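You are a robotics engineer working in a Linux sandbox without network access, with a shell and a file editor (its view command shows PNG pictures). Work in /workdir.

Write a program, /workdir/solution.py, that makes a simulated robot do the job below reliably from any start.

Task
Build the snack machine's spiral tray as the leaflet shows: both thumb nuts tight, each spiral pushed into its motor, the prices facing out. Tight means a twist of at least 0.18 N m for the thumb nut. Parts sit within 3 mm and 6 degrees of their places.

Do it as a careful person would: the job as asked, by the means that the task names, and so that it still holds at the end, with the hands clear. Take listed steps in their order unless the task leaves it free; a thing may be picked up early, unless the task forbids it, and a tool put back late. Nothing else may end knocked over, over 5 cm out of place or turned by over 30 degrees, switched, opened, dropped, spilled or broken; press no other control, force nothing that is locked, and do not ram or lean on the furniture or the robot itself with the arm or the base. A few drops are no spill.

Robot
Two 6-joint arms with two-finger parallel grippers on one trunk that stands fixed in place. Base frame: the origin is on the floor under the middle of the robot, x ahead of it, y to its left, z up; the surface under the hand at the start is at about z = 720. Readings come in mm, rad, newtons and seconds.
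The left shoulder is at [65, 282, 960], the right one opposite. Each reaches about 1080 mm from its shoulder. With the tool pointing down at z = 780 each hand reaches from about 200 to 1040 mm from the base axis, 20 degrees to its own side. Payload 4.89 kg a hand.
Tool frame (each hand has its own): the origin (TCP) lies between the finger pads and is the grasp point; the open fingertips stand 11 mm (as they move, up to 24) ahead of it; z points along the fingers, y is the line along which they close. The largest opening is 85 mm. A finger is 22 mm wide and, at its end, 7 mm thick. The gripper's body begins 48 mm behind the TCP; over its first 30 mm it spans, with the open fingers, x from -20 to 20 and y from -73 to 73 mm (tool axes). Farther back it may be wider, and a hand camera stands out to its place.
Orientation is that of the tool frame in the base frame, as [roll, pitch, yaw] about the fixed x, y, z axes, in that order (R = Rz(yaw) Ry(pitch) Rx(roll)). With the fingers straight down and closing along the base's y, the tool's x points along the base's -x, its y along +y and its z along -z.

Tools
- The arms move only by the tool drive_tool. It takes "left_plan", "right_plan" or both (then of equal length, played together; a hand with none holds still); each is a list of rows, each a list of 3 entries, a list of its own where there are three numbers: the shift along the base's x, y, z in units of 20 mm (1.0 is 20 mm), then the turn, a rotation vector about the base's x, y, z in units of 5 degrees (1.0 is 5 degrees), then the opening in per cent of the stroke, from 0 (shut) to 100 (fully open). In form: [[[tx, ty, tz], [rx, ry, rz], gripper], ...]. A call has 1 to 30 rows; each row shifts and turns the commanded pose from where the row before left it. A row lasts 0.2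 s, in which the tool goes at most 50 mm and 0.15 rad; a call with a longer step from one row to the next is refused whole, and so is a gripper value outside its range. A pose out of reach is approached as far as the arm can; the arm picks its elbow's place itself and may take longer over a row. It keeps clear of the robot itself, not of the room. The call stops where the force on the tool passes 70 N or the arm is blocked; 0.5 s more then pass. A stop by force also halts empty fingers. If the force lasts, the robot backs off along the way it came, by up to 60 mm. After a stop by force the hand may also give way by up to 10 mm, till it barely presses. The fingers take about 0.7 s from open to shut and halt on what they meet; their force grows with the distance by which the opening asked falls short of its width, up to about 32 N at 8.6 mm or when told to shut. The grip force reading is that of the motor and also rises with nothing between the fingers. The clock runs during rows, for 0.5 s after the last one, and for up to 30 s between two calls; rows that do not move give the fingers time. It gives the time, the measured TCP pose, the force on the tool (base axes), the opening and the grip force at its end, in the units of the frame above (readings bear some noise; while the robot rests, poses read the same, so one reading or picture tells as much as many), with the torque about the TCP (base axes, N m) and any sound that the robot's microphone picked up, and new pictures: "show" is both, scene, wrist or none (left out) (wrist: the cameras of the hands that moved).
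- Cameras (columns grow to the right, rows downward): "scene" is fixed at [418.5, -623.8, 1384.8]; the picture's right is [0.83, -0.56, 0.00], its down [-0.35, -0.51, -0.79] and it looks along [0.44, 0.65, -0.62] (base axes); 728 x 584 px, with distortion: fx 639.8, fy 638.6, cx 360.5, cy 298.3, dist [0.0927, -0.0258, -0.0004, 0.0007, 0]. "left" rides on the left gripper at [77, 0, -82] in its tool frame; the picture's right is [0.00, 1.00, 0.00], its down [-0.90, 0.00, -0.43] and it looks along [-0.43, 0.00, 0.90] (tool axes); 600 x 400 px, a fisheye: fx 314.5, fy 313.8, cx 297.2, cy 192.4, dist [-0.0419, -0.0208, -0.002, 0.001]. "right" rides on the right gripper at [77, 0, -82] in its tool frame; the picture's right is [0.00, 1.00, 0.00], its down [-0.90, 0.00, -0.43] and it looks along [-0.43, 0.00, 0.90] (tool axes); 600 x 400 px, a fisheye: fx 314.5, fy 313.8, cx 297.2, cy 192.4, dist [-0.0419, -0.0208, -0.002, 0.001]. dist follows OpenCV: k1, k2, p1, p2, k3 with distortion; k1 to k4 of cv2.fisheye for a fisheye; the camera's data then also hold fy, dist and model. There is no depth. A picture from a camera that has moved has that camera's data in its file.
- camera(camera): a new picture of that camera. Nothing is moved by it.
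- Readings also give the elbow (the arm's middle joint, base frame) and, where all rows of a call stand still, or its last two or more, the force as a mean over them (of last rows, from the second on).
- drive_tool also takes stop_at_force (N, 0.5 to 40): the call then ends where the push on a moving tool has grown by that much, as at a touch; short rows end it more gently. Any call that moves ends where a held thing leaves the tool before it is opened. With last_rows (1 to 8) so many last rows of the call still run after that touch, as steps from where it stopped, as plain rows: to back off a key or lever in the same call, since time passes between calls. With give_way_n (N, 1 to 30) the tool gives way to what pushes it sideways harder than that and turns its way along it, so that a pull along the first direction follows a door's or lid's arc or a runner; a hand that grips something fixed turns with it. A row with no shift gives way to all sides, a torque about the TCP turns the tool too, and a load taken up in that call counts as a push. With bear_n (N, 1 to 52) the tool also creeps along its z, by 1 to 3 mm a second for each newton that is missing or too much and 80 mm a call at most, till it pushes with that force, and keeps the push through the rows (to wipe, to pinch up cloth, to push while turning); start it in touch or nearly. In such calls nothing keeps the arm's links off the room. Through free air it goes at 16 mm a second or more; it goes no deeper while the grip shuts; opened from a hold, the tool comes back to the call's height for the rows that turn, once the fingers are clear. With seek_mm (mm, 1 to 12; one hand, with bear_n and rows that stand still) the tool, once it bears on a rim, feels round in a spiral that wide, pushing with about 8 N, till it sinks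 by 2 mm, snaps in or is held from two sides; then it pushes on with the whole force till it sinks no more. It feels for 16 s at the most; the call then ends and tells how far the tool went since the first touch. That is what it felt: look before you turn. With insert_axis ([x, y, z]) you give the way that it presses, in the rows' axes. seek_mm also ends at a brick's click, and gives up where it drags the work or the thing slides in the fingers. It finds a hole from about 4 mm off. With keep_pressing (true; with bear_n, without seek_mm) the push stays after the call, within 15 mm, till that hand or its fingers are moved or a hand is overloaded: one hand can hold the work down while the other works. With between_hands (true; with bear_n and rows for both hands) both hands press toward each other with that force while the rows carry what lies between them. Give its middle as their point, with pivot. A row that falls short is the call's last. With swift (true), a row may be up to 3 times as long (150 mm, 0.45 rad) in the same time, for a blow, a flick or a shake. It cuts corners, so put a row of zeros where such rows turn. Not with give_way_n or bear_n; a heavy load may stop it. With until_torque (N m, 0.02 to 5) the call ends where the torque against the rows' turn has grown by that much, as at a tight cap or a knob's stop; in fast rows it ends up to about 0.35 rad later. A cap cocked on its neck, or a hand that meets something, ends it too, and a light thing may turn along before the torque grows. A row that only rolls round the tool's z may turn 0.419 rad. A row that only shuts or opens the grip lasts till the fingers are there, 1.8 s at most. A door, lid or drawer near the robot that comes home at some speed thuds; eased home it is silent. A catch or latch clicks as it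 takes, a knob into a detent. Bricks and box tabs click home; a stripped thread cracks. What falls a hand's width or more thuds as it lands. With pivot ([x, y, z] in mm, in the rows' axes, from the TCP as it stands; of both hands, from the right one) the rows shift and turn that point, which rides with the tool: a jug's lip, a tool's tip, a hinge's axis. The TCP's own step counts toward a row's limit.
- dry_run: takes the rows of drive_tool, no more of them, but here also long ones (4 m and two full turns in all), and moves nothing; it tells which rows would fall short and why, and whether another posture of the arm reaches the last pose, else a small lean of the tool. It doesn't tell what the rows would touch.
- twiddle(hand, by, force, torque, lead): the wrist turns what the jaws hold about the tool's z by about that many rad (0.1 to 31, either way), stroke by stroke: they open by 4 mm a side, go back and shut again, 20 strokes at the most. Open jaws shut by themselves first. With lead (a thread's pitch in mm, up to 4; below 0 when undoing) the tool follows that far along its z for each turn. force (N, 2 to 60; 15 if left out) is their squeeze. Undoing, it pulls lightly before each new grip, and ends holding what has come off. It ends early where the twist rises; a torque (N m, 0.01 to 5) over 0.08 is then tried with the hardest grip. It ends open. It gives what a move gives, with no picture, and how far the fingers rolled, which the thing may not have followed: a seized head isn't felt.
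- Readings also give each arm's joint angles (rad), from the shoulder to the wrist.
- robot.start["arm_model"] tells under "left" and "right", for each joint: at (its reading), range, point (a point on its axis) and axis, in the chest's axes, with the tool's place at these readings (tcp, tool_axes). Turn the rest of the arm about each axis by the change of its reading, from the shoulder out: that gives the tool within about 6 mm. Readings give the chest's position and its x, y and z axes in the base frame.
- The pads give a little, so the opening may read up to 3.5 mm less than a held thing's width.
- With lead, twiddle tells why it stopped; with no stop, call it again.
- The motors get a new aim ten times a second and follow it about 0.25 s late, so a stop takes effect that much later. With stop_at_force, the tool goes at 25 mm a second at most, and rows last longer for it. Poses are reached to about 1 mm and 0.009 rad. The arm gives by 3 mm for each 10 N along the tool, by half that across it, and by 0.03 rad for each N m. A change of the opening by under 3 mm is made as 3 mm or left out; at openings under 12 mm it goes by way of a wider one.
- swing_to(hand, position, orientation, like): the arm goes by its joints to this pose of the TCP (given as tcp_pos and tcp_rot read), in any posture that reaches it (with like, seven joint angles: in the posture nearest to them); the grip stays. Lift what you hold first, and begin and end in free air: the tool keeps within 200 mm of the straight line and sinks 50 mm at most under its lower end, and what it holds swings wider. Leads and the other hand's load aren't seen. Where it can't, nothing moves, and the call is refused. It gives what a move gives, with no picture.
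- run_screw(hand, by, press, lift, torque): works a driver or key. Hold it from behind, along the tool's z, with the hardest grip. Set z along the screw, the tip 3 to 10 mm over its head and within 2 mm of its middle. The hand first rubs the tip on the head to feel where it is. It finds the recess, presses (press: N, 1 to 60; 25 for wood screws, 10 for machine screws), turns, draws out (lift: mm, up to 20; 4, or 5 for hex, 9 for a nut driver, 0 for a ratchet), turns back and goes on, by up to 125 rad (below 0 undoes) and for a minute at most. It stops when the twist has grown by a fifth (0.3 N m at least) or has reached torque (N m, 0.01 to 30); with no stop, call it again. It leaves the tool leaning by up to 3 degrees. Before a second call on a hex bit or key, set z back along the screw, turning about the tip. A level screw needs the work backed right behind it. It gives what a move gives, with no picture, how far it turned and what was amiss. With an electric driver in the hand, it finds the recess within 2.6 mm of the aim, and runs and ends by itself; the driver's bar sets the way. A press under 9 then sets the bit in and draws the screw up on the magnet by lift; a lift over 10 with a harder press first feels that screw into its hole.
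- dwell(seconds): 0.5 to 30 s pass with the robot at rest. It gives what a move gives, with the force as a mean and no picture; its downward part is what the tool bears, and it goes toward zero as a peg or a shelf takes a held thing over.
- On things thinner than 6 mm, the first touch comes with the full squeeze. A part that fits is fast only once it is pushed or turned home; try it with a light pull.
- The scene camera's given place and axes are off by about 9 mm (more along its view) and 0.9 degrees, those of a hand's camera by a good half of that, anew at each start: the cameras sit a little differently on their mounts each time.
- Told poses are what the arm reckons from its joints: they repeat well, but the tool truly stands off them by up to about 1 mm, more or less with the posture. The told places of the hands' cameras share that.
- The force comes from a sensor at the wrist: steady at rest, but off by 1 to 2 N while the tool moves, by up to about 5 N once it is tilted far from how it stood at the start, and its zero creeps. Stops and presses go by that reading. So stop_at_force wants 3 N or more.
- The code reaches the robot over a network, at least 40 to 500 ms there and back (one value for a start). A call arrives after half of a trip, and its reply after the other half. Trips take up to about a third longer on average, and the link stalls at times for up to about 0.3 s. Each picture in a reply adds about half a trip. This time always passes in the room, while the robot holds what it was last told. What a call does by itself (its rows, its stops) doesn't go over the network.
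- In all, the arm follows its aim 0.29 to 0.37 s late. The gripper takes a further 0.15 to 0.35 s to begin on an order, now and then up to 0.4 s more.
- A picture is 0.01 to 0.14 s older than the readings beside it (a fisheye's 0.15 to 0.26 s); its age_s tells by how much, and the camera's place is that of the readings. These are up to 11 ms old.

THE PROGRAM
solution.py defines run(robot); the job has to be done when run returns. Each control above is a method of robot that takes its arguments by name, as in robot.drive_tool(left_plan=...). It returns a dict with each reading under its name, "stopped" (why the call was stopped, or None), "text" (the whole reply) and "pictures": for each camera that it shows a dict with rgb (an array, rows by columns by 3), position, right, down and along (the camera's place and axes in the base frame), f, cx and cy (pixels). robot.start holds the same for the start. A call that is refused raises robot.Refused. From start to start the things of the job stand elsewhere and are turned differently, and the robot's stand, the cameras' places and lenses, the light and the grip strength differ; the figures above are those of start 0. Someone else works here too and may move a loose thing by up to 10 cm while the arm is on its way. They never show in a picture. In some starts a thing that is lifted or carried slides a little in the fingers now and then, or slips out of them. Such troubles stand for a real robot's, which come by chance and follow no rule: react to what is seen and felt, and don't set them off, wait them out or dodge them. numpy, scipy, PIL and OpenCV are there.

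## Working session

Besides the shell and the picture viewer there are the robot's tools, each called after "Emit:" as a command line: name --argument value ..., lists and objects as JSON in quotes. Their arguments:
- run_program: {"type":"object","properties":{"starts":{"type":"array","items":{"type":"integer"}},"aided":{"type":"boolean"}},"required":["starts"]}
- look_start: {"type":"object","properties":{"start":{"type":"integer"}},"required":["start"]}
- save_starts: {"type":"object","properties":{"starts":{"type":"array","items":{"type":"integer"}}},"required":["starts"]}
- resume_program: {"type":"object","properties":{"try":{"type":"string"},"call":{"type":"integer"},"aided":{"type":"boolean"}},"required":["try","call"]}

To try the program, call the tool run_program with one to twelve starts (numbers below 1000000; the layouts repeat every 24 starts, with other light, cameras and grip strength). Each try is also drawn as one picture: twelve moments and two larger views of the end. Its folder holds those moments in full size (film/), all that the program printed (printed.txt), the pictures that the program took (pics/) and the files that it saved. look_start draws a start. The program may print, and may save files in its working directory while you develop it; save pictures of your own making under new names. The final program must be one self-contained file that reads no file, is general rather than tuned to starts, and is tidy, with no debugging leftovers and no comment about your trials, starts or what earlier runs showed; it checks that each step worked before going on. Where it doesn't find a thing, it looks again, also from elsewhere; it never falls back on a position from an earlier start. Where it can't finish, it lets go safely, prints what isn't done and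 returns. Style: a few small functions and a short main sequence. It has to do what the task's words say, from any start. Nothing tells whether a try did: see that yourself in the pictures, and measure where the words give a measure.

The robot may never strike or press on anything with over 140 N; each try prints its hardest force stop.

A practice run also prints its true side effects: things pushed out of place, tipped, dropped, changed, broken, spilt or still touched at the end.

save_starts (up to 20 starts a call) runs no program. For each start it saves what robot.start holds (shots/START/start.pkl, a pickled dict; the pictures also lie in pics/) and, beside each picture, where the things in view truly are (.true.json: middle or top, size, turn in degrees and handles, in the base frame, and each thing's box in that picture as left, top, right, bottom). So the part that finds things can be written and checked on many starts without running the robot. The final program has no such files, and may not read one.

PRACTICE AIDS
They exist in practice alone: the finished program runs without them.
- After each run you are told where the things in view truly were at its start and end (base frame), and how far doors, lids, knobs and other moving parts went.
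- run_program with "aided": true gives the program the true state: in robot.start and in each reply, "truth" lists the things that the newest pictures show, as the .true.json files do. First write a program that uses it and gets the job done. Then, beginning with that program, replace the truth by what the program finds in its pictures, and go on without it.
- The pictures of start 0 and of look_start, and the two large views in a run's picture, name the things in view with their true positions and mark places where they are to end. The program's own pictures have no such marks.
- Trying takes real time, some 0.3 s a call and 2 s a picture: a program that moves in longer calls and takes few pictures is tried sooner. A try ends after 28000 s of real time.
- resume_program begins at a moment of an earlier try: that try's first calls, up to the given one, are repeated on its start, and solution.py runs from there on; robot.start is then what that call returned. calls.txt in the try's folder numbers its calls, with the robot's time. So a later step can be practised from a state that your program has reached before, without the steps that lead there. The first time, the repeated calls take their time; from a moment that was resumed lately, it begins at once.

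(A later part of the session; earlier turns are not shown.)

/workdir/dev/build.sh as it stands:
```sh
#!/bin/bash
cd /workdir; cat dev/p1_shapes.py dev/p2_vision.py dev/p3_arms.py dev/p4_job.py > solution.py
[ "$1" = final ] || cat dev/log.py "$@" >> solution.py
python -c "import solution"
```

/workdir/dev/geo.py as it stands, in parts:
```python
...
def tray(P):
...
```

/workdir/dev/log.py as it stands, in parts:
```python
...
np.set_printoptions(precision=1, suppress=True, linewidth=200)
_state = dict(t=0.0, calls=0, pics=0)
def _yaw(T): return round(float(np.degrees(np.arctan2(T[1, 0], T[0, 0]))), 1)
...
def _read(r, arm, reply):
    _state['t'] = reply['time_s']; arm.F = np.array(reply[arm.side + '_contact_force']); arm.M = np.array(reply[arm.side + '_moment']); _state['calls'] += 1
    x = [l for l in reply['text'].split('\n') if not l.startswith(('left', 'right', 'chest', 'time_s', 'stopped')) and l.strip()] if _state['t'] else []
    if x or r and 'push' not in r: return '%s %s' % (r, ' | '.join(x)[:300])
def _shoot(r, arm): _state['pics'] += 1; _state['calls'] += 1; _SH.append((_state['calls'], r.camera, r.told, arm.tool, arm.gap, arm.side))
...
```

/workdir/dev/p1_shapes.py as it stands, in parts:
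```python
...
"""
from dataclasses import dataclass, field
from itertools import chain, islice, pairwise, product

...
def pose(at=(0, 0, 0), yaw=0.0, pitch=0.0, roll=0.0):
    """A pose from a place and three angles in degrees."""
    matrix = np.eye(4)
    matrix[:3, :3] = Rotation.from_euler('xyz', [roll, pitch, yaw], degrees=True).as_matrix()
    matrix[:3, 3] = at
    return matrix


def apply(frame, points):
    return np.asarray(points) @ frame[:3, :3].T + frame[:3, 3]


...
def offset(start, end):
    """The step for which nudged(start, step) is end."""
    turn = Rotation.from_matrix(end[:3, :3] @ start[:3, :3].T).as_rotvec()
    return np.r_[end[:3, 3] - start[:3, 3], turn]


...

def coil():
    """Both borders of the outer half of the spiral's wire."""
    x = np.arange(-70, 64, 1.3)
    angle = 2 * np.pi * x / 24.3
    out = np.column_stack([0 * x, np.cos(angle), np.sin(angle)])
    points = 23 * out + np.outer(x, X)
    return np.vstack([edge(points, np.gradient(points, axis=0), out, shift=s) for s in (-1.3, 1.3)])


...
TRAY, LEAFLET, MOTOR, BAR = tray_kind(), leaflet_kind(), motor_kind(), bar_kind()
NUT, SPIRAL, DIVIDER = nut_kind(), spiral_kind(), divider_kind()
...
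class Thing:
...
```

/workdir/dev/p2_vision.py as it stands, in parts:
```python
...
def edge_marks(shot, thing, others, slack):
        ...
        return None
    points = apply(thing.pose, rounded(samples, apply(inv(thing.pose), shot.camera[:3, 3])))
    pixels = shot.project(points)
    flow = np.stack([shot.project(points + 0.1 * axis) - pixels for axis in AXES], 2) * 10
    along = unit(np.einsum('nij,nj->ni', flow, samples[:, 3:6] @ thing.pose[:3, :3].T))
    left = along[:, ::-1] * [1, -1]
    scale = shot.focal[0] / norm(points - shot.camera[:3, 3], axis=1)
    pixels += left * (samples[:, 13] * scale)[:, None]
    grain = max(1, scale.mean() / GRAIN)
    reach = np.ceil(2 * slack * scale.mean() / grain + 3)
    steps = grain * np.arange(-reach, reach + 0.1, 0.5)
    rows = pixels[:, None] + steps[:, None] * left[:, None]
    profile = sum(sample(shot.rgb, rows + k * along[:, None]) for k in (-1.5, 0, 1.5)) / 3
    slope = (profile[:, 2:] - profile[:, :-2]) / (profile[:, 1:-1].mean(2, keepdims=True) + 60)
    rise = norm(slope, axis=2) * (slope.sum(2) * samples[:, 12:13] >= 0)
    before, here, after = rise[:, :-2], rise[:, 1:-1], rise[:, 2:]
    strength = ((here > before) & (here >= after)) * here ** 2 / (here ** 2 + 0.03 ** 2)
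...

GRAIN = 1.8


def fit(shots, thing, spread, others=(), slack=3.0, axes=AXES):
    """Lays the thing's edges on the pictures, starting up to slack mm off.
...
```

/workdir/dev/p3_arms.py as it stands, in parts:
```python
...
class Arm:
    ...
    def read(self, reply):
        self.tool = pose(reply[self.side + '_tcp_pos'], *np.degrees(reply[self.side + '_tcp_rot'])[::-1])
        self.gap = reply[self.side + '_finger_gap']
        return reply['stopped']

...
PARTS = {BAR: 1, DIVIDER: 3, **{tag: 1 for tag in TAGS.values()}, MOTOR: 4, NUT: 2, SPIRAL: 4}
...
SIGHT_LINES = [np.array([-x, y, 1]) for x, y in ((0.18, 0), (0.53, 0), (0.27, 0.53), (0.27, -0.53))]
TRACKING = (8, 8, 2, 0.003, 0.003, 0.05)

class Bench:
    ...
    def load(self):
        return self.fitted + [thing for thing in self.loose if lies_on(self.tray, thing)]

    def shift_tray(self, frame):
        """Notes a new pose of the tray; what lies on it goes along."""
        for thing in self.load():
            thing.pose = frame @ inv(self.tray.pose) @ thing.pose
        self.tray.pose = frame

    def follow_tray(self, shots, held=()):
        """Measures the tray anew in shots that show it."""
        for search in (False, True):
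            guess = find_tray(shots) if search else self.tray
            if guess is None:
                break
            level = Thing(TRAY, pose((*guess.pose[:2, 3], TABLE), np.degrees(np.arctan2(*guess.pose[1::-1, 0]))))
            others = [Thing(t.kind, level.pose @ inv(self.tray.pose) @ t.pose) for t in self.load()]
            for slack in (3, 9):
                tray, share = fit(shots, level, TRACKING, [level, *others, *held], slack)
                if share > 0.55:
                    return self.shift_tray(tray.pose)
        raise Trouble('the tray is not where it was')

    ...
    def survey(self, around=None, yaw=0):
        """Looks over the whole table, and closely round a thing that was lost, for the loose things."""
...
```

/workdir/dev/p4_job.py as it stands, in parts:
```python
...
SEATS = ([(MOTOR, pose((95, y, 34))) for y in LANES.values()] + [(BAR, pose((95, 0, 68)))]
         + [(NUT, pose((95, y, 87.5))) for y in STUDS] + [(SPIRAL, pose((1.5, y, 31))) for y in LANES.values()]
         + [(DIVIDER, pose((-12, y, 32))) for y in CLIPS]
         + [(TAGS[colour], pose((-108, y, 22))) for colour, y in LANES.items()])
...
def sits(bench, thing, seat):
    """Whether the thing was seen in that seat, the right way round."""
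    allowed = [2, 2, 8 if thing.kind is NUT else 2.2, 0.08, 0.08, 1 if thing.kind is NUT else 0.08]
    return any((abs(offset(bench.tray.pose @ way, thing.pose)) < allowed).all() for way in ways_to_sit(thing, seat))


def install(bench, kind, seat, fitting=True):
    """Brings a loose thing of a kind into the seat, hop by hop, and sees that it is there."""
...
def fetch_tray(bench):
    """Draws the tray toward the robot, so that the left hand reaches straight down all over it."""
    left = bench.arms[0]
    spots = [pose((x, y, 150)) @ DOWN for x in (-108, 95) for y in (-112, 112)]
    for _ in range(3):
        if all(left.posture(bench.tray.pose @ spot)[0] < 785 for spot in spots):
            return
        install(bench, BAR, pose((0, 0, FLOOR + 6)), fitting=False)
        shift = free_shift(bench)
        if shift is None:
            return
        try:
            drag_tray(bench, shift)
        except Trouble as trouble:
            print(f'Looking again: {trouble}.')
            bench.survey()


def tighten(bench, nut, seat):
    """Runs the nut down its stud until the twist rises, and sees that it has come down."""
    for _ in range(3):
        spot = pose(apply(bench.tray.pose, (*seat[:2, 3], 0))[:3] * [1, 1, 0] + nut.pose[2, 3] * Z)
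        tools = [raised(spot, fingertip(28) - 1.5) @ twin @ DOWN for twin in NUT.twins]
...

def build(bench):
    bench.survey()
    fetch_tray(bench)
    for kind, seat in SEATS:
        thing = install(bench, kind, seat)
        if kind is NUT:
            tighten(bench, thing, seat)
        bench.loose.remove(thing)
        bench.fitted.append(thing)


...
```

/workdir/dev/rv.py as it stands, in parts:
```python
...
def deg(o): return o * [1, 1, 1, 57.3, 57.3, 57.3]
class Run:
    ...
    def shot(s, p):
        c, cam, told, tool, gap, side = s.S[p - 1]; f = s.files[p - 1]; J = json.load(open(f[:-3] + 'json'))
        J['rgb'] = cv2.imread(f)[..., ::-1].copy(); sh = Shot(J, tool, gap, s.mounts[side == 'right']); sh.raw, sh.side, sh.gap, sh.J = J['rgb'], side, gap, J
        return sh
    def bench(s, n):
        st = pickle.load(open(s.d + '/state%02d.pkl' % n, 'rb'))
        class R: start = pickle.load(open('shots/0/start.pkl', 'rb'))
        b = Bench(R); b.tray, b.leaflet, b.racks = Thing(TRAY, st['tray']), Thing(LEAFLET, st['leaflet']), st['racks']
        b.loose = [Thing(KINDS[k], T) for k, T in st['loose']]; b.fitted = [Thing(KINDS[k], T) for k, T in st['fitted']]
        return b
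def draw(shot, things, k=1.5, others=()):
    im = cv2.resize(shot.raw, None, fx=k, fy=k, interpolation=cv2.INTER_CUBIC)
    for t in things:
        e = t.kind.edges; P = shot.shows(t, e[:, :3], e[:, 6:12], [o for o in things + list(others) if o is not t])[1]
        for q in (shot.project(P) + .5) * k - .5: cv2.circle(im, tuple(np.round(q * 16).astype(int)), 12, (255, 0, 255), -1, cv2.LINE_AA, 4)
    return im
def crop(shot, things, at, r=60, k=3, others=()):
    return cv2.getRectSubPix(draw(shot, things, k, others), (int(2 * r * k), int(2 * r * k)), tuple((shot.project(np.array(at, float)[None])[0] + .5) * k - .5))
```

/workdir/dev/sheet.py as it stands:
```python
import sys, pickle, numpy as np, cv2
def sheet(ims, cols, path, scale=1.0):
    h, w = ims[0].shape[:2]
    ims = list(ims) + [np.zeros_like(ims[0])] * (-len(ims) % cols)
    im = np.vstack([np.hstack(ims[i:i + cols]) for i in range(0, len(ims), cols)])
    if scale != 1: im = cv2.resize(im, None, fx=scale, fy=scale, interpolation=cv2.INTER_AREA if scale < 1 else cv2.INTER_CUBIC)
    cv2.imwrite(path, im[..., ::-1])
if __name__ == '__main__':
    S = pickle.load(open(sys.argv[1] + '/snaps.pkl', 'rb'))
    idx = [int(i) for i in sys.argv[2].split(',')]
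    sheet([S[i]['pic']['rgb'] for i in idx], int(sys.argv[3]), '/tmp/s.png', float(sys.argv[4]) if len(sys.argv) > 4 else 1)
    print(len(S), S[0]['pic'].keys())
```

```bash
cd /workdir; grep -n "Looking again\|Not done\|=== install" runs/016_start0/printed.txt | cut -c1-170; tail -12 runs/016_start0/printed.txt | cut -c1-250; head -5 runs/016_start0/calls.txt; sed -n '344,352p' runs/016_start0/calls.txt | cut -c1-300
```

```text
25:  74 c42 p19 === install bar [ 0.  0. 12.]
46: 186 c82 p28 === install motor [ 95.  112.5  34. ]
60: 241 c105 p35 === install motor [95.  37.5 34. ]
68:Looking again: the right arm did not arrive (stopped in row 5 (right hand): the held thing left the tool; the commanded pose is now the measured one).
103: 430 c181 p60 === install motor [ 95.  -37.5  34. ]
117: 488 c208 p67 === install motor [  95.  -112.5   34. ]
125:Looking again: the right arm did not arrive (stopped in row 5 (right hand): the held thing left the tool; the commanded pose is now the measured one).
152:Looking again: the right arm did not arrive (stopped in row 9 (right hand): the held thing left the tool; the commanded pose is now the measured one).
208: 972 c377 p120 === install bar [95.  0. 68.]
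235:1081 c433 p132 === install nut [95.  75.  87.5]
246:Looking again: the tray is not where it was.
274:Looking again: the tray is not where it was.
302:Looking again: the tray is not where it was.
330:Looking again: the tray is not where it was.
358:Looking again: the tray is not where it was.
386:Looking again: the tray is not where it was.
414:Looking again: the tray is not where it was.
442:Looking again: the tray is not where it was.
470:Looking again: the tray is not where it was.
498:Looking again: the tray is not where it was.
516:Not done: the nut could not be fitted. Still to fit: nut, nut, spiral, spiral, spiral, spiral, divider, divider, divider, blue tag, purple tag, orange tag, green tag
    divider[ 710.9 -157.2  753.4] y104.8 up1.00
    blue tag[ 843.5 -102.3  743.7] y4.0 up1.00
    purple tag[ 888.8 -189.1  743. ] y3.6 up1.00
    orange tag[ 849.3 -191.9  743.7] y3.8 up1.00
    green tag[883.  -99.5 743.5] y3.7 up1.00
    nut[ 953.9 -175.5  727.6] y-0.0 up1.00
    nut[ 774.4 -284.3  727.7] y0.0 up1.00
    spiral[627.6 500.7 751. ] y-96.3 up-0.99
    spiral[865.8 472.9 750.7] y-96.5 up-1.00
    spiral[706.7 491.5 750.9] y-96.1 up-0.99
    spiral[786.2 482.2 750.7] y-96.2 up-1.00 [23s]
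Not done: the nut could not be fitted. Still to fit: nut, nut, spiral, spiral, spiral, spiral, divider, divider, divider, blue tag, purple tag, orange tag, green tag
1 2.8 s drive_tool
2 4.9 s drive_tool
3 5.1 s camera
4 7.3 s drive_tool
5 7.5 s camera
344 903.5 s camera
345 905.5 s drive_tool
346 905.7 s camera
347 907.3 s drive_tool
348 908.6 s drive_tool
349 911.7 s drive_tool
350 913.3 s drive_tool
351 915.1 s drive_tool
352 919.2 s drive_tool
```

```bash
cd /workdir; cat > /tmp/v.py <<'E'
exec(open('dev/rv.py').read())
R=Run('016'); b=R.bench(5)
print(len(R.S),len(R.files))
ims=[]
for p in (114,115,131,132,136,137):
    s=R.shot(p); ims.append(draw(s,[b.tray]+b.fitted,1.0))
sheet(ims,2,'/tmp/s.png')
E
python /tmp/v.py; nproc; free -g
```

```text
332 332
2
               total        used        free      shared  buff/cache   available
Mem:               3           0           3           0           0           3
Swap:              0           0           0
```

View /tmp/s.png

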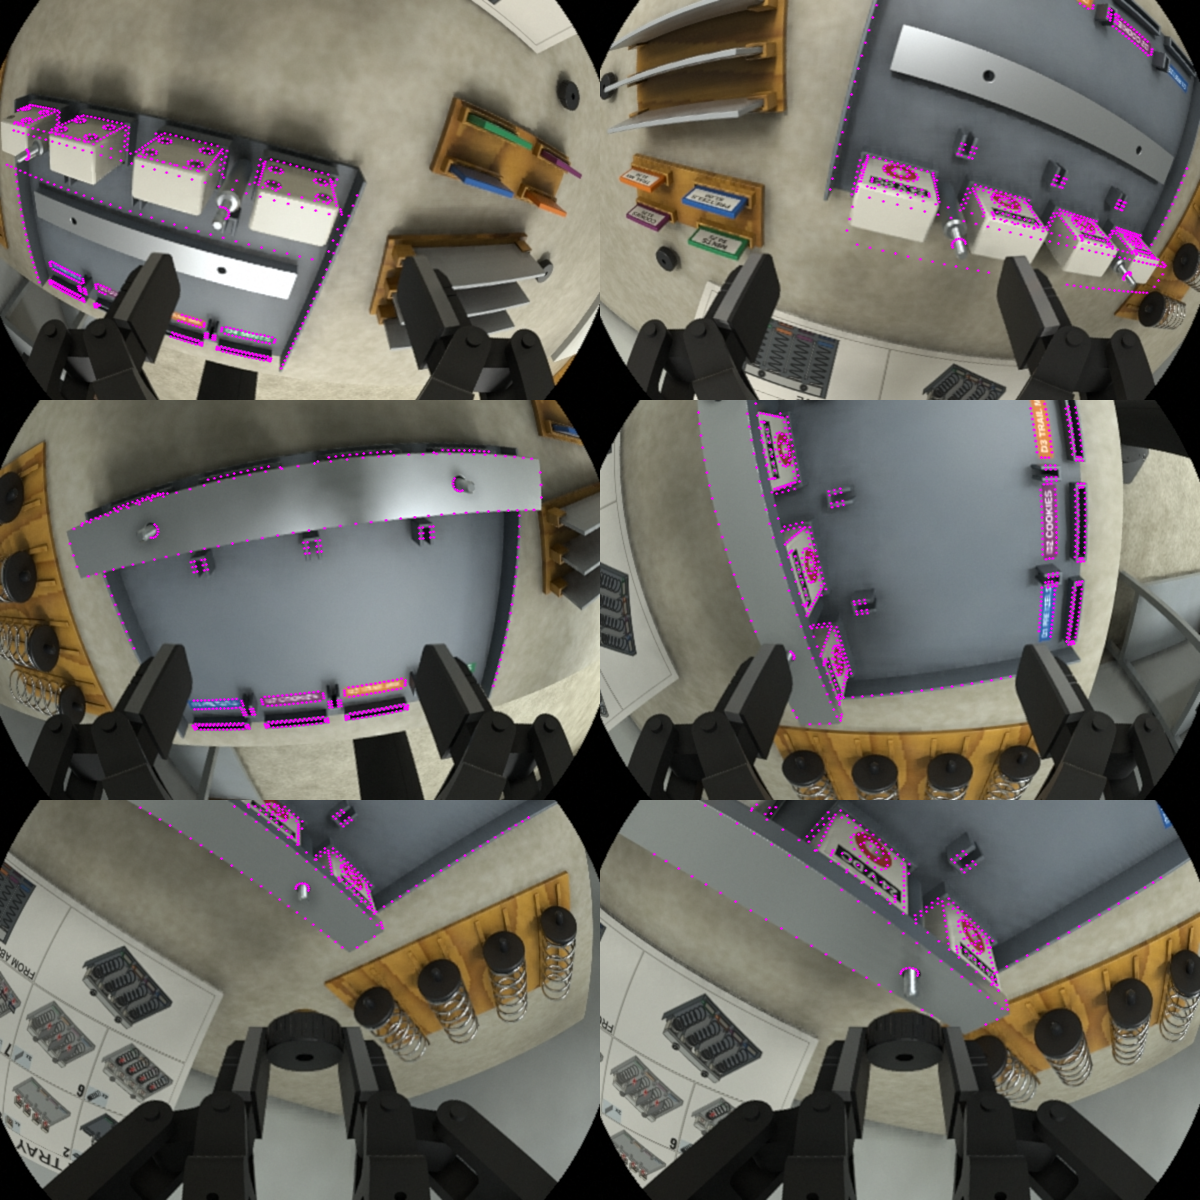

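```bash
cd /workdir; for r in 007_start1 007_start2 007_start22 014_start0 015_start0 016_start0; do echo $r; ls -l --time-style=full-iso runs/$r | awk '{print $7, $9}' | sort | sed -n '2p;$p'; ls -l --time-style=full-iso runs/$r/pics | awk '{print $7, $9}' | sort | sed -n '2p;$p'; tail -1 runs/$r/calls.txt; done; ls -l --time-style=full-iso runs/016_start0 | awk '{print $7, $9}'; cat dev/exp.sh; ls runs/016_start0/pics | sed -n '1,10p'; du -sh runs; df -h /workdir | tail -1
```

```text
007_start1
00:00:00.000000000 calls.txt
07:20:30.736128063 film
00:00:00.000000000 000_left.json
00:00:00.000000000 060_right.png
46 110.3 s camera
007_start2
00:00:00.000000000 calls.txt
07:20:27.292127898 film
00:00:00.000000000 000_left.json
00:00:00.000000000 059_right.png
46 101.9 s camera
007_start22
00:00:00.000000000 calls.txt
07:20:23.408127712 film
00:00:00.000000000 000_left.json
00:00:00.000000000 057_right.png
45 97.2 s camera
014_start0
00:00:00.000000000 calls.txt
07:54:45.580226297 film
00:00:00.000000000 180_left.json
00:00:00.000000000 201_left.png
160 475.3 s camera
015_start0
00:00:00.000000000 calls.txt
10:15:25.392629773 film
00:00:00.000000000 000_left.json
00:00:00.000000000 609_left.png
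562 1480.9 s drive_tool
016_start0
00:00:00.000000000 calls.txt
12:07:06.528950129 film
00:00:00.000000000 000_left.json
00:00:00.000000000 990_right.png
1036 2573.8 s drive_tool
 
00:00:00.000000000 calls.txt
12:07:06.528950129 film
00:00:00.000000000 film.png
12:05:31.612986572 pics
12:05:52.152946574 printed.txt
12:06:08.557652904 shots.pkl
11:18:44.918481487 solution.py
11:21:59.026672811 state00.pkl
11:22:59.218333823 state01.pkl
11:26:40.511979776 state02.pkl
11:27:38.826886692 state03.pkl
11:38:15.266298879 state04.pkl
11:40:05.255864946 state05.pkl
#!/bin/bash
cat dev/lib0.py > solution.py; cat >> solution.py
000_left.json
000_left.png
000_right.json
000_right.png
000_scene.json
000_scene.png
003_left.json
003_left.png
006_left.json
006_left.png
659M	runs
/dev/vda        252G  2.2G   79G   3% /
```

```bash
cd /workdir; sed -n '60,70p;117,128p;143,156p' runs/016_start0/printed.txt | grep -v '^    ' | cut -c1-200; grep -n "" runs/016_start0/calls.txt | sed -n '106,122p;208,224p' | cut -c1-100 | tr '\n' ';'
```

```text
 241 c105 p35 === install motor [95.  37.5 34. ]
 257 c110 p37 examine (motor[ 880.8 -302.6  747.1] y53.5 up1.00, 0.56) moved [ 0.5  0.4 -0.6  0.  -0.1 -0.3]
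 257 c110 p37 plan hop 1.9 right w28 goal[95.  37.5 34. ] y0 tilt 15 at [ 0.  -3.8 27.6] 
 261 c112 p38  above 0.55 [-0.2  0.4  0.  -0.  -0.   0.4]
 266 c115 p38 settle [ 883.6 -304.5  806.7] err [ 0.   0.2 -0.3 -0.2 -0.2  0.2] 
 268 c116 p38 feel [ -0.   -0.  -31.7] left 0.0 F [0.5 0.  0.6] M [-2.  8.  1.] gap 37.1 
 270 c117 p38 jaws gap 28.0 F [0.5 0.5 0.3] 
 272 c118 p38 read stopped in row 5 (right hand): the held thing left the tool; the commanded pose is now the measured one  
Looking again: the right arm did not arrive (stopped in row 5 (right hand): the held thing left the tool; the commanded pose is now the measured one).
 310 c143 p49 tray tra 0.78 [-0.   0.2  0.6  0.1 -0.   0. ] tray[695.7 137.2 720.6] y1.2 up1.00
 331 c152 p53 survey 
 488 c208 p67 === install motor [  95.  -112.5   34. ]
 501 c212 p69 examine (motor[ 962.4 -356.5  742.5] y46.3 up0.00, 0.67) moved [ 0.3  0.1 -0.1  0.1 -0.   0.6]
 501 c212 p69 plan hop 10.7 right w28 goal[ -45. -112.   29.] y-135 tilt 15 at [ 0.  22.6 -3.7] [84s]
 534 c214 p70  above 0.65 [ 0.4  0.2  0.  -0.   0.  -0.2]
 537 c216 p70 settle [ 960.1 -353.7  797.1] err [-0.1 -0.2  0.1 -0.2 -0.2  0. ] 
 540 c217 p70 feel [ -0.   -0.  -32.1] left -0.7 F [-0.3 -0.4 -0.5] M [ 2. -5.  5.] gap 36.8 
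 541 c218 p70 jaws gap 28.0 F [ 0.5  0.4 -0.6] 
 545 c220 p70 read stopped in row 5 (right hand): the held thing left the tool; the commanded pose is now the measured one heard: thud 
Looking again: the right arm did not arrive (stopped in row 5 (right hand): the held thing left the tool; the commanded pose is now the measured one).
 584 c245 p81 tray tra 0.72 [ 0.1 -0.5  0.6  0.1 -0.1 -0.1] tray[695.9 137.3 720.6] y1.2 up1.00
 615 c255 p85 survey 
 655 c260 p87 examine (motor[ 987.  -323.4  733.8] y71.0 up-0.00, 0.58) moved [ 0.2  0.3  0.1  0.  -0.  -0.2]
 655 c260 p87 plan hop 18.2 right w56 goal[-45.   0.  20.] y-90 tilt 15 at [-9.9 -2.8  0. ] [77s]
 691 c262 p88  above 0.58 [-0.6  0.2  0.   0.  -0.  -0.3]
 697 c266 p88 settle [ 985.  -325.6  775.7] err [ 0.2  0.1  0.3 -0.1  0.4 -0. ] 
 700 c267 p88 feel [ -0.   -0.  -32.3] left 0.3 F [0.8 1.2 1. ] M [-21.  15.   4.] gap 65.1 
 702 c268 p88 jaws gap 56.0 F [0.7 0.6 1.6] 
 707 c270 p88 read stopped in row 9 (right hand): the held thing left the tool; the commanded pose is now the measured one heard: thud 
Looking again: the right arm did not arrive (stopped in row 9 (right hand): the held thing left the tool; the commanded pose is now the measured one).
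 745 c295 p99 tray tra 0.74 [-0.  -0.   0.9  0.2 -0.1  0. ] tray[695.8 137.3 720.9] y1.2 up1.00
 780 c305 p103 survey 
106:106 251.7 s camera;107:107 257.6 s drive_tool;108:108 257.8 s camera;109:109 261.9 s drive_tool;110:110 262.1 s camera;111:111 263.9 s drive_tool;112:112 265.2 s drive_tool;113:113 266.4 s drive_tool;114:114 268.9 s drive_tool;115:115 270.4 s drive_tool;116:116 272.3 s drive_tool;117:117 274.0 s drive_tool;118:118 275.9 s drive_tool;119:119 279.3 s drive_tool;120:120 279.5 s camera;121:121 282.1 s drive_tool;122:122 282.3 s camera;208:208 496.1 s camera;209:209 501.1 s drive_tool;210:210 501.2 s camera;211:211 534.4 s drive_tool;212:212 534.6 s camera;213:213 536.4 s drive_tool;214:214 537.7 s drive_tool;215:215 540.4 s drive_tool;216:216 541.8 s drive_tool;217:217 543.7 s drive_tool;218:218 545.6 s drive_tool;219:219 547.5 s drive_tool;220:220 549.4 s drive_tool;221:221 552.9 s drive_tool;222:222 553.1 s camera;223:223 555.7 s drive_tool;224:224 555.9 s camera;
```

```bash
cd /workdir; sed -n '1,200p' runs/016_start0/printed.txt | grep  'motor\[\|survey\|left the' | cut -c1-110
```

```text
  74 c42 p19 survey 
    motor[ 744.8 -338.6  747.5] y116.6 up1.00
    motor[ 880.2 -303.   747.7] y53.8 up1.00
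    motor[ 998.8 -280.4  748.1] y-50.5 up1.00
    motor[ 600.  -229.7  747.6] y-156.9 up1.00
 197 c86 p30 examine (motor[ 600.  -230.3  746.5] y-157.3 up1.00, 0.63) moved [-0.  -0.5 -1.   0.  -0.1 -0.4]
 241 c105 p35 examine (motor[788.8 251.3 752.4] y1.2 up1.00, 0.52) moved [ 0.4 -0.2 -1.1  0.  -0.   0. ]
 257 c110 p37 examine (motor[ 880.8 -302.6  747.1] y53.5 up1.00, 0.56) moved [ 0.5  0.4 -0.6  0.  -0.1 -0.3]
 272 c118 p38 read stopped in row 5 (right hand): the held thing left the tool; the commanded pose is now the 
Looking again: the right arm did not arrive (stopped in row 5 (right hand): the held thing left the tool; the 
 331 c152 p53 survey 
    motor[ 999.6 -280.   747.7] y-50.7 up1.00
    motor[ 744.8 -338.6  747.6] y115.7 up1.00
    motor[ 962.2 -356.6  742.7] y45.7 up0.00
 376 c157 p55 examine (motor[1000.7 -279.2  747.1] y-50.5 up1.00, 0.65) moved [ 1.1  0.8 -0.7 -0.  -0.   0.2]
 430 c181 p60 examine (motor[789.8 176.3 753. ] y1.1 up1.00, 0.54) moved [-0.1 -0.2 -1.   0.  -0.  -0.1]
 441 c186 p62 examine (motor[ 744.9 -338.5  747.2] y116.2 up1.00, 0.68) moved [ 0.1  0.2 -0.4 -0.  -0.1  0.5]
 488 c208 p67 examine (motor[791.  102.1 753.3] y1.4 up1.00, 0.54) moved [-0.5 -0.3 -0.9  0.   0.   0.2]
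 501 c212 p69 examine (motor[ 962.4 -356.5  742.5] y46.3 up0.00, 0.67) moved [ 0.3  0.1 -0.1  0.1 -0.   0.6]
 545 c220 p70 read stopped in row 5 (right hand): the held thing left the tool; the commanded pose is now the 
Looking again: the right arm did not arrive (stopped in row 5 (right hand): the held thing left the tool; the 
 615 c255 p85 survey 
    motor[ 986.8 -323.7  733.6] y65.5 up-0.00
 655 c260 p87 examine (motor[ 987.  -323.4  733.8] y71.0 up-0.00, 0.58) moved [ 0.2  0.3  0.1  0.  -0.  -0.2]
 707 c270 p88 read stopped in row 9 (right hand): the held thing left the tool; the commanded pose is now the 
Looking again: the right arm did not arrive (stopped in row 9 (right hand): the held thing left the tool; the 
 780 c305 p103 survey 
    motor[ 899.8 -334.4  733.6] y-15.6 up0.00
 824 c310 p105 examine (motor[ 899.8 -334.4  733.3] y-17.5 up0.00, 0.55) moved [ 0.  -0.  -0.4 -0.  -0.1 -0. ]
 877 c333 p110 examine (motor[646.4 247.1 753.2] y45.9 up1.00, 0.46) moved [-1.9 -2.2 -0.8  0.1 -0.  -0.3]
 926 c357 p115 examine (motor[793.2  26.9 752.7] y1.4 up1.00, 0.53) moved [-2.4  0.3 -1.3  0.  -0.   0.2]
```

```bash
cd /workdir; cat > /tmp/v.py <<'E'
exec(open('dev/rv.py').read())
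R=Run('016'); b=R.bench(1)
ims=[]
for p in (37,38,50,51,52,53):
    s=R.shot(p); ims.append(cv2.resize(s.raw,None,fx=.8,fy=.8))
sheet(ims,3,'/tmp/s.png')
E
python /tmp/v.py
```

```text
(no output)
```

```bash
cd /workdir; python - <<'E'
import re
def sub(f,a,b,n=1):
    s=open(f).read(); assert s.count(a)>=1,(f,a); open(f,'w').write(s.replace(a,b,n))
p1,p2,p3,p4='dev/p1_shapes.py','dev/p2_vision.py','dev/p3_arms.py','dev/p4_job.py'
sub(p1,"from dataclasses import dataclass, field\n","from copy import copy\nfrom dataclasses import dataclass\n")
sub(p1,'''def coil():''','''def moved(edges, frame):
    turned = edges[:, 3:12].reshape(-1, 3) @ frame[:3, :3].T
    return np.hstack([apply(frame, edges[:, :3]), turned.reshape(-1, 9), edges[:, 12:]])


def coil():''')
sub(p2,'''GRAIN = 1.8


''','')
sub(p2,"max(1, scale.mean() / GRAIN)","max(1, scale.mean() / 1.8)")
sub(p3,'''        """Measures the tray anew in shots that show it."""
''','''        """Measures the tray anew in shots that show it, or the motors and the bar fitted to it."""
        whole = copy(TRAY)
        whole.edges = np.vstack([TRAY.edges] + [moved(t.kind.edges, inv(self.tray.pose) @ t.pose)
                                                for t in self.fitted if t.kind in (MOTOR, BAR)])
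''')
sub(p3,"level = Thing(TRAY, pose(","level = Thing(whole, pose(")
E
cat > /tmp/v.py <<'E'
exec(open('dev/rv.py').read())
R=Run('016')
S=dict(zip(range(9),[s for k,s in SEATS]))
T0=pose((695.8,137.3,720),1.2)
for n,ps in ((3,[112,113,114,115,(114,115),117,118,119,120]),(4,[121,122,124,125,126,127,(126,127),129,130,131,132]),(5,[136,137,156,157,176,177,196,197])):
  b=R.bench(n); b.shift_tray(T0.copy())
  for t,(k,s) in zip(b.fitted,SEATS): t.pose=T0@s
  whole=copy(TRAY); whole.edges=np.vstack([TRAY.edges]+[moved(t.kind.edges,inv(T0)@t.pose) for t in b.fitted])
  for p in ps:
    shots=[R.shot(q) for q in np.atleast_1d(p)]
    out=[]
    for K,sp in ((TRAY,TRACKING),(whole,TRACKING),(whole,(8,8,.5,.001,.001,.05))):
        t,sh=fit(shots,Thing(K,T0),sp,[b.tray]+b.load(),3); out.append('%.2f %s'%(sh,np.round(deg(offset(T0,t.pose)),1)))
    print(p,shots[0].side[0],' | '.join(out))
E
python /tmp/v.py
```

```text
112 l 0.72 [-0.2  0.2 -0.   0.  -0.   0. ] | 0.73 [-0.1  0.2  0.1  0.1 -0.1  0. ] | 0.73 [-0.2  0.1 -0.1  0.  -0.   0. ]
113 l 0.62 [-0.1 -0.1 -0.1  0.1  0.1  0.1] | 0.64 [ 0.  -0.   0.4  0.3  0.   0.1] | 0.63 [ 0.  -0.1 -0.   0.1  0.   0.1]
114 l 0.64 [ 2.2 -0.3  0.3 -0.1  0.4 -0. ] | 0.60 [ 0.1 -0.3 -0.4  0.   0.2 -0.1] | 0.60 [ 0.2 -0.3 -0.4  0.   0.1 -0.1]
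115 l 0.59 [ 1.6 -0.5  1.1 -0.   0.2  0.1] | 0.61 [-0.6 -0.1 -0.2  0.1 -0.1 -0.1] | 0.61 [-0.6 -0.1 -0.1  0.  -0.  -0.1]
(114, 115) l 0.62 [ 2.2 -0.3  0.4 -0.1  0.4  0. ] | 0.58 [-0.3 -0.1 -0.6  0.   0.2 -0.1] | 0.58 [-0.3 -0.1 -0.6  0.   0.1 -0.1]
117 r 0.68 [ 0.1  0.6  0.3  0.1 -0.1 -0.1] | 0.61 [-0.1  0.6  0.2  0.1 -0.2 -0. ] | 0.62 [-0.2  0.6 -0.1  0.  -0.  -0. ]
118 r 0.59 [-0.5  0.4  0.4  0.2 -0.2 -0. ] | 0.60 [ 0.2  0.1  1.3  0.1 -0.5 -0. ] | 0.58 [-0.4  0.4  0.1  0.  -0.   0. ]
119 r 0.58 [ 3.   0.8  0.9  0.1  0.3 -0. ] | 0.54 [ 1.4  0.6  0.5  0.3  0.1 -0.1] | 0.54 [ 1.2  0.6  0.   0.   0.  -0.1]
120 r 0.67 [ 1.5 -0.   1.5 -0.3  0.1  0.2] | 0.63 [-0.3  1.  -0.4  0.1 -0.2 -0.2] | 0.63 [-0.3  1.  -0.4  0.  -0.  -0.2]
121 r 0.69 [ 1.9  0.6  0.8  0.1  0.4 -0.1] | 0.62 [ 1.5  0.5  0.5  0.1  0.3 -0.2] | 0.60 [ 1.3  0.5  0.6  0.   0.1 -0.2]
122 r 0.70 [ 0.2  0.8  0.6  0.1 -0.4 -0.1] | 0.72 [ 0.   0.9 -0.3  0.   0.1 -0. ] | 0.71 [ 0.   0.9 -0.3  0.   0.  -0. ]
124 l 0.14 [-4.  -1.3 -0.3 -0.   0.  -0.7] | 0.49 [-0.7 -0.5 -0.9 -0.2 -0.   0. ] | 0.51 [-0.2 -0.5 -0.4 -0.  -0.  -0.1]
125 l 0.68 [ 0.1 -0.  -0.  -0.1 -0.   0. ] | 0.52 [ 0.1 -0.  -0.1 -0.1 -0.   0.1] | 0.52 [ 0.1 -0.  -0.1 -0.  -0.   0. ]
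126 l 0.61 [ 2.3 -0.1  0.5  0.   0.3  0. ] | 0.61 [-0.1 -0.4 -1.   0.   0.4  0.1] | 0.54 [ 0.3 -0.3 -0.6  0.   0.2  0.1]
127 l 0.62 [-0.4 -0.1 -0.   0.1 -0.  -0.1] | 0.60 [-0.3 -0.4 -0.3  0.1  0.   0.1] | 0.60 [-0.4 -0.4 -0.2  0.   0.   0.1]
(126, 127) l 0.61 [ 2.3 -0.3  0.5  0.1  0.3  0.1] | 0.61 [-0.2 -0.3 -0.8  0.1  0.3  0.1] | 0.60 [-0.1 -0.3 -0.7  0.1  0.2  0.1]
129 r 0.68 [ 0.   0.8 -0.2 -0.  -0.  -0.1] | 0.54 [-0.3  0.8 -0.3  0.1 -0.1 -0.2] | 0.54 [ 0.   0.7 -0.2  0.  -0.  -0.1]
130 r 0.74 [ 0.2  0.6  0.2  0.  -0.1 -0.1] | 0.57 [ 0.5  0.5  0.4  0.  -0.1 -0. ] | 0.57 [ 0.5  0.6  0.3 -0.  -0.  -0. ]
131 r 0.67 [ 1.7  0.5  0.9  0.1  0.4 -0. ] | 0.57 [ 1.5  0.5  0.9  0.1  0.2 -0. ] | 0.57 [ 1.5  0.6  1.1  0.   0.1 -0. ]
132 r 0.73 [-0.3  0.7 -0.1  0.  -0.1  0. ] | 0.69 [-0.4  0.7 -0.4  0.1 -0.  -0. ] | 0.68 [-0.4  0.7 -0.3  0.1 -0.  -0.1]
136 r 0.70 [ 2.7  1.2 -0.6 -0.  -0.  -0. ] | 0.64 [-1.   0.3  1.2 -0.2 -0.1 -0.2] | 0.65 [-0.6  0.6  0.4 -0.  -0.  -0. ]
137 r 0.48 [-2.1  3.1  0.2 -0.  -0.2 -2.1] | 0.66 [-1.6  0.3  1.7 -0.4 -0.2 -0.3] | 0.63 [-1.1  0.3  1.  -0.1 -0.  -0.1]
156 r 0.72 [ 3.1  1.4 -0.3 -0.  -0.  -0. ] | 0.65 [-0.3  0.8  1.  -0.2 -0.  -0.1] | 0.65 [-0.1  1.   0.4 -0.  -0.  -0. ]
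157 r 0.50 [-2.1  3.8 -0.3  0.  -0.1 -2.3] | 0.66 [-1.4  0.5  1.9 -0.5 -0.1 -0.4] | 0.63 [-0.9  0.6  1.1 -0.1 -0.  -0.1]
176 r 0.70 [ 2.8  1.4 -0.3 -0.  -0.  -0.1] | 0.66 [-0.6  0.6  1.2 -0.2 -0.  -0.1] | 0.66 [-0.4  0.8  0.5 -0.  -0.  -0.1]
177 r 0.50 [-1.7  2.8  0.4 -0.  -0.2 -1.9] | 0.66 [-1.5  0.3  1.8 -0.5 -0.2 -0.4] | 0.62 [-1.1  0.2  1.  -0.1 -0.1 -0.1]
196 r 0.73 [ 2.9  1.1 -0.3 -0.  -0.  -0. ] | 0.66 [-0.4  0.5  1.  -0.2 -0.1 -0.2] | 0.65 [-0.2  0.8  0.3 -0.  -0.  -0.1]
197 r 0.50 [-1.9  3.3 -0.2 -0.  -0.2 -2.2] | 0.66 [-1.4  0.2  1.6 -0.5 -0.1 -0.4] | 0.62 [-0.9  0.4  0.9 -0.1 -0.  -0.1]
```

```bash
cd /workdir; cat > /tmp/v.py <<'E'
exec(open('dev/rv.py').read())
R=Run('016')
T0=pose((695.8,137.3,720),1.2)
b=R.bench(5); b.shift_tray(T0.copy())
for t,(k,s) in zip(b.fitted,SEATS): t.pose=T0@s
ims=[]
for p,at in ((131,(-100,37,10)),(126,(-100,37,10)),(132,(-100,37,10)),(131,(65,0,23)),(137,(95,75,78)),(137,(70,95,25))):
    s=R.shot(p); ims.append(crop(s,[b.tray]+b.fitted,apply(T0,at),40,5))
sheet(ims,3,'/tmp/s.png')
E
python /tmp/v.py
```

```text
(no output)
```

View /tmp/s.png

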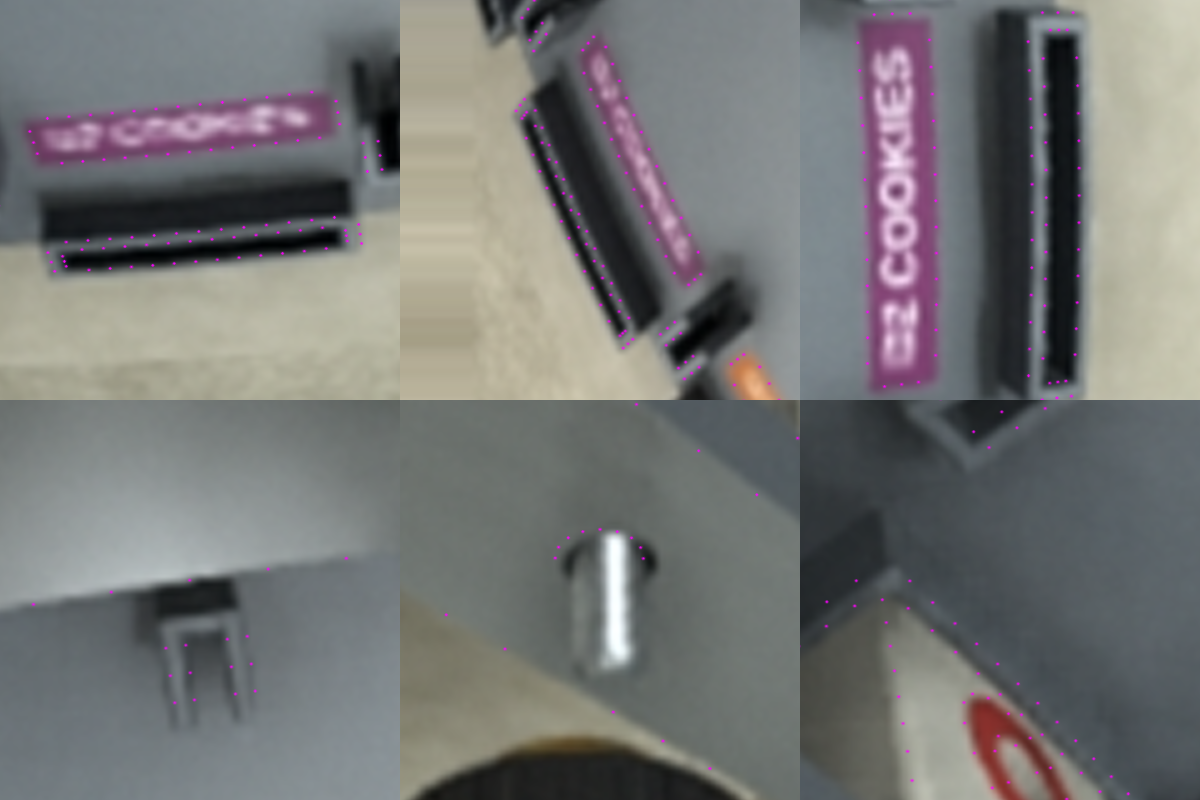

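```bash
cd /workdir; cat > dev/sub.py <<'E'
p1,p2,p3,p4='dev/p1_shapes.py','dev/p2_vision.py','dev/p3_arms.py','dev/p4_job.py'
def sub(f,a,b,n=1):
    s=open(f).read(); assert s.count(a)>=1,(f,a); open(f,'w').write(s.replace(a,b,n))
E
python - <<'E'
exec(open('dev/sub.py').read())
sub(p3,"TRACKING = (8, 8, 2, 0.003, 0.003, 0.05)","TRACKING = (8, 8, 0.4, 0.001, 0.001, 0.05)")
sub(p3,'''            for slack in (3, 9):
                tray, share = fit(shots, level, TRACKING, [level, *others, *held], slack)
                if share > 0.55:
                    return self.shift_tray(tray.pose)
''','''            fits = [fit(shots, level, TRACKING, [level, *others, *held], slack) for slack in (3, 9)]
            tray, share = fits[fits[1][1] > fits[0][1] + 0.05]
            if share > 0.45:
                return self.shift_tray(tray.pose)
''')
sub(p3,"fits[fits[1][1] > fits[0][1] + 0.05]","fits[int(fits[1][1] > fits[0][1] + 0.05)]")
sub(p4,'''    allowed = [2, 2, 8 if thing.kind is NUT else 2.2, 0.08, 0.08, 1 if thing.kind is NUT else 0.08]''',
'''    allowed = [3, 3, 8 if thing.kind is NUT else 3, 0.1, 0.1, 1 if thing.kind is NUT else 0.1]''')
sub(p4,'''    bench.survey()
    fetch_tray(bench)
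    for kind, seat in SEATS:
        thing = install(bench, kind, seat)
        if kind is NUT:
            tighten(bench, thing, seat)
''','''    for kind, seat in SEATS[len(bench.fitted):]:
        thing = install(bench, kind, seat)
        if kind is NUT:
            tighten(bench, thing, seat)
        elif kind is not SPIRAL:
            thing.pose = bench.tray.pose @ seat
''')
sub(p4,'''        build(bench)
''','''        prepare(bench)
        build(bench)
''')
sub(p4,'''def build(bench):''','''def prepare(bench):
    bench.survey()
    fetch_tray(bench)


def build(bench):''')
sub('dev/log.py',"_state = dict(t=0.0, calls=0, pics=0)","_state = dict(t=0.0, calls=-2, pics=0)")
sub('dev/log.py',"    if x or r and 'push' not in r: return '%s %s' % (r, ' | '.join(x)[:300])","    if x or r and 'as much as was asked' not in r: return '%s %s' % ((r or '')[:90], ' | '.join(x)[:200])")
E
cat > dev/resume.sh <<'E'
#!/bin/bash
# usage: dev/resume.sh runs/016_start0 05 [extra files] -> builds solution.py that goes on from that state; prints the call number
cd /workdir; python - "$1" "$2" <<'P'
import sys, pickle, base64
st = pickle.load(open('%s/state%s.pkl' % tuple(sys.argv[1:3]), 'rb'))
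if '016_start0' in sys.argv[1]: st['calls'] -= 2
open('/tmp/resume.py', 'w').write('''
import base64 as _b
_ST = _pickle.loads(_b.b64decode(%r))
_state['calls'] = _ST['calls'] - 2
def prepare(b):
    K = {k.name: k for k in PARTS}
    b.tray, b.leaflet, b.racks = Thing(TRAY, _ST['tray']), Thing(LEAFLET, _ST['leaflet']), _ST['racks']
    b.loose = [Thing(K[k], T) for k, T in _ST['loose']]; b.fitted = [Thing(K[k], T) for k, T in _ST['fitted']]
    for t, (k, s) in zip(b.fitted, SEATS):
        if k not in (NUT, SPIRAL): t.pose = b.tray.pose @ s
    for a, m in zip(b.arms, _ST['mounts']): a.mount = m
''' % base64.b64encode(pickle.dumps(st)))
print('call', st['calls'])
P
shift; shift; dev/build.sh /tmp/resume.py "$@"
E
chmod +x dev/resume.sh; dev/resume.sh runs/016_start0 05; sed -n 429,433p runs/016_start0/calls.txt
```

```text
call 431
429 1077.3 s camera
430 1081.5 s drive_tool
431 1081.7 s camera
432 1089.0 s drive_tool
433 1090.7 s drive_tool
```

Emit:
resume_program --try "runs/016_start0" --call 431

```text
start 0: the program ran to its end; ended at 3025 s after 693 calls; force stops 0; side effects: none; picture: runs/017_start0/film.png
truly, at the start (base frame, mm): spiral tray middle [815.0, 136.0, 763.0], turned -89.0 degrees; spiral motor middle [745.0, -340.0, 748.0], turned 26.0 degrees; spiral motor middle [600.0, -231.0, 748.0], turned 113.0 degrees; spiral motor middle [880.0, -304.0, 748.0], turned -36.0 degrees; spiral motor middle [999.0, -281.0, 748.0], turned -140.0 degrees; clamp bar middle [604.0, 184.0, 726.0], turned -72.0 degrees; wire spiral middle [627.0, 492.0, 750.0], turned 173.0 degrees; wire spiral middle [706.0, 483.0, 750.0], turned 173.0 degrees; wire spiral middle [786.0, 474.0, 750.0], turned 173.0 degrees; wire spiral middle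 [865.0, 465.0, 750.0], turned 173.0 degrees; lane divider middle [710.0, -158.0, 754.0], turned 15.0 degrees; lane divider middle [744.0, -149.0, 754.0], turned 15.0 degrees; lane divider middle [778.0, -141.0, 754.0], turned 15.0 degrees; blue price tag middle [843.0, -103.0, 744.0], turned -86.0 degrees; purple price tag middle [889.0, -191.0, 744.0], turned -86.0 degrees; orange price tag middle [849.0, -193.0, 744.0], turned -86.0 degrees
truly, at the end (base frame, mm): spiral tray middle [696.0, 137.0, 763.0], turned -89.0 degrees; spiral motor middle [791.0, 101.0, 754.0], turned -89.0 degrees; spiral motor middle [788.0, 251.0, 754.0], turned -89.0 degrees; spiral motor middle [793.0, 26.0, 754.0], turned -89.0 degrees; spiral motor middle [789.0, 176.0, 754.0], turned -89.0 degrees; clamp bar middle [791.0, 138.0, 788.0], turned -89.0 degrees; wire spiral middle [627.0, 492.0, 750.0], turned 173.0 degrees; wire spiral middle [702.0, 249.0, 751.0], turned -90.0 degrees; wire spiral middle [786.0, 474.0, 750.0], turned 173.0 degrees; wire spiral middle [865.0, 465.0, 750.0], turned 173.0 degrees; lane divider middle [710.0, -158.0, 754.0], turned 15.0 degrees; lane divider middle [744.0, -149.0, 754.0], turned 15.0 degrees; lane divider middle [778.0, -141.0, 754.0], turned 15.0 degrees; blue price tag middle [843.0, -103.0, 744.0], turned -86.0 degrees; purple price tag middle [889.0, -191.0, 744.0], turned -86.0 degrees; orange price tag middle [849.0, -193.0, 744.0], turned -86.0 degrees
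04.7 up1.00
    divider[ 744.5 -148.2  753.9] y104.7 up1.00
    divider[ 710.8 -157.2  753.6] y104.7 up1.00
    blue tag[ 843.1 -102.6  744.1] y4.1 up1.00
    purple tag[ 888.8 -189.5  743.9] y3.6 up1.00
    orange tag[ 849.2 -192.2  744.1] y4.1 up1.00
    green tag[882.7 -99.7 743.8] y4.2 up1.00
    spiral[627.1 500.4 750.8] y-96.2 up-1.00
    spiral[865.8 472.7 750.8] y-96.4 up-0.99
    spiral[786.8 482.  750.7] y-96.6 up-0.98 [26s]
2845 c1049 p243 examine (spiral[787.  481.8 750.6] y-96.5 up-0.97, 0.42) moved [ 0.2 -0.3 -0.1  0.1 -3.1  0.1]
2845 c1049 p243 plan hop 1.0 left w50 goal[ 1.5 37.5 31. ] y0 tilt 0 at [ -0.2  -3.6 -14.4] 
2855 c1052 p244  above 0.27 [-0.4  0.5  0.  -0.1  0.  -0.2]
Looking again: the spiral has been moved.
2895 c1077 p255 tray tra 0.71 [ 0.2  0.1  0.  -0.  -0.   0. ]; tra 0.71 [ 0.2  0.1 -0.  -0.  -0.   0. ] tray[695.7 136.9 720. ] y1.2 up1.00
2915 c1086 p259 survey 
    tray[695.7 136.9 720. ] y1.2 up1.00
    leaflet[978.1  80.8 719.6] y-3.3 up1.00
    divider[ 778.1 -139.4  753.9] y104.7 up1.00
    divider[ 744.3 -148.1  753.9] y104.6 up1.00
    divider[ 710.6 -157.   753.5] y104.6 up1.00
    blue tag[ 843.1 -102.3  743.9] y3.9 up1.00
    purple tag[ 888.7 -189.3  743.7] y3.8 up1.00
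    orange tag[ 849.  -192.   743.8] y3.9 up1.00
    green tag[882.8 -99.5 743.6] y4.0 up1.00
    spiral[627.1 500.4 750.5] y-96.2 up-0.99
    spiral[865.7 472.9 750.7] y-96.4 up-0.99
    spiral[612.7 355.2 749.5] y84.7 up0.99 [27s]
2947 c1090 p261 examine (spiral[622.9 357.  751.5] y92.6 up0.45, 0.25) moved [ 10.3   1.8   2.   -2.1 -69.6   6.1]
Looking again: a spiral is not where it was.
2984 c1113 p272 tray tra 0.70 [-0.2  0.1  0.3 -0.  -0.  -0. ]; tra 0.70 [-0.2  0.1  0.3 -0.  -0.  -0. ] tray[695.5 137.  720.3] y1.2 up1.00
3005 c1122 p276 survey 
    tray[695.5 137.  720.3] y1.2 up1.00
    leaflet[978.2  81.  719.7] y-3.1 up1.00
    divider[ 778.2 -139.5  753.7] y104.7 up1.00
    divider[ 744.3 -148.2  754. ] y104.7 up1.00
    divider[ 710.8 -157.3  753.6] y104.7 up1.00
    blue tag[ 843.1 -102.6  744.1] y4.1 up1.00
    purple tag[ 888.8 -189.8  743.8] y3.9 up1.00
    orange tag[ 849.2 -192.2  743.9] y4.1 up1.00
    green tag[883.  -99.9 743.6] y3.9 up1.00
    spiral[866.  473.2 751. ] y-96.5 up-1.00
    spiral[627.3 500.5 750.5] y-96.2 up-0.98
    spiral[786.5 482.1 750.5] y-96.2 up-0.99 [17s]
Not done: the spiral could not be fitted. Still to fit: spiral, spiral, spiral, divider, divider, divider, blue tag, purple tag, orange tag, green tag
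```

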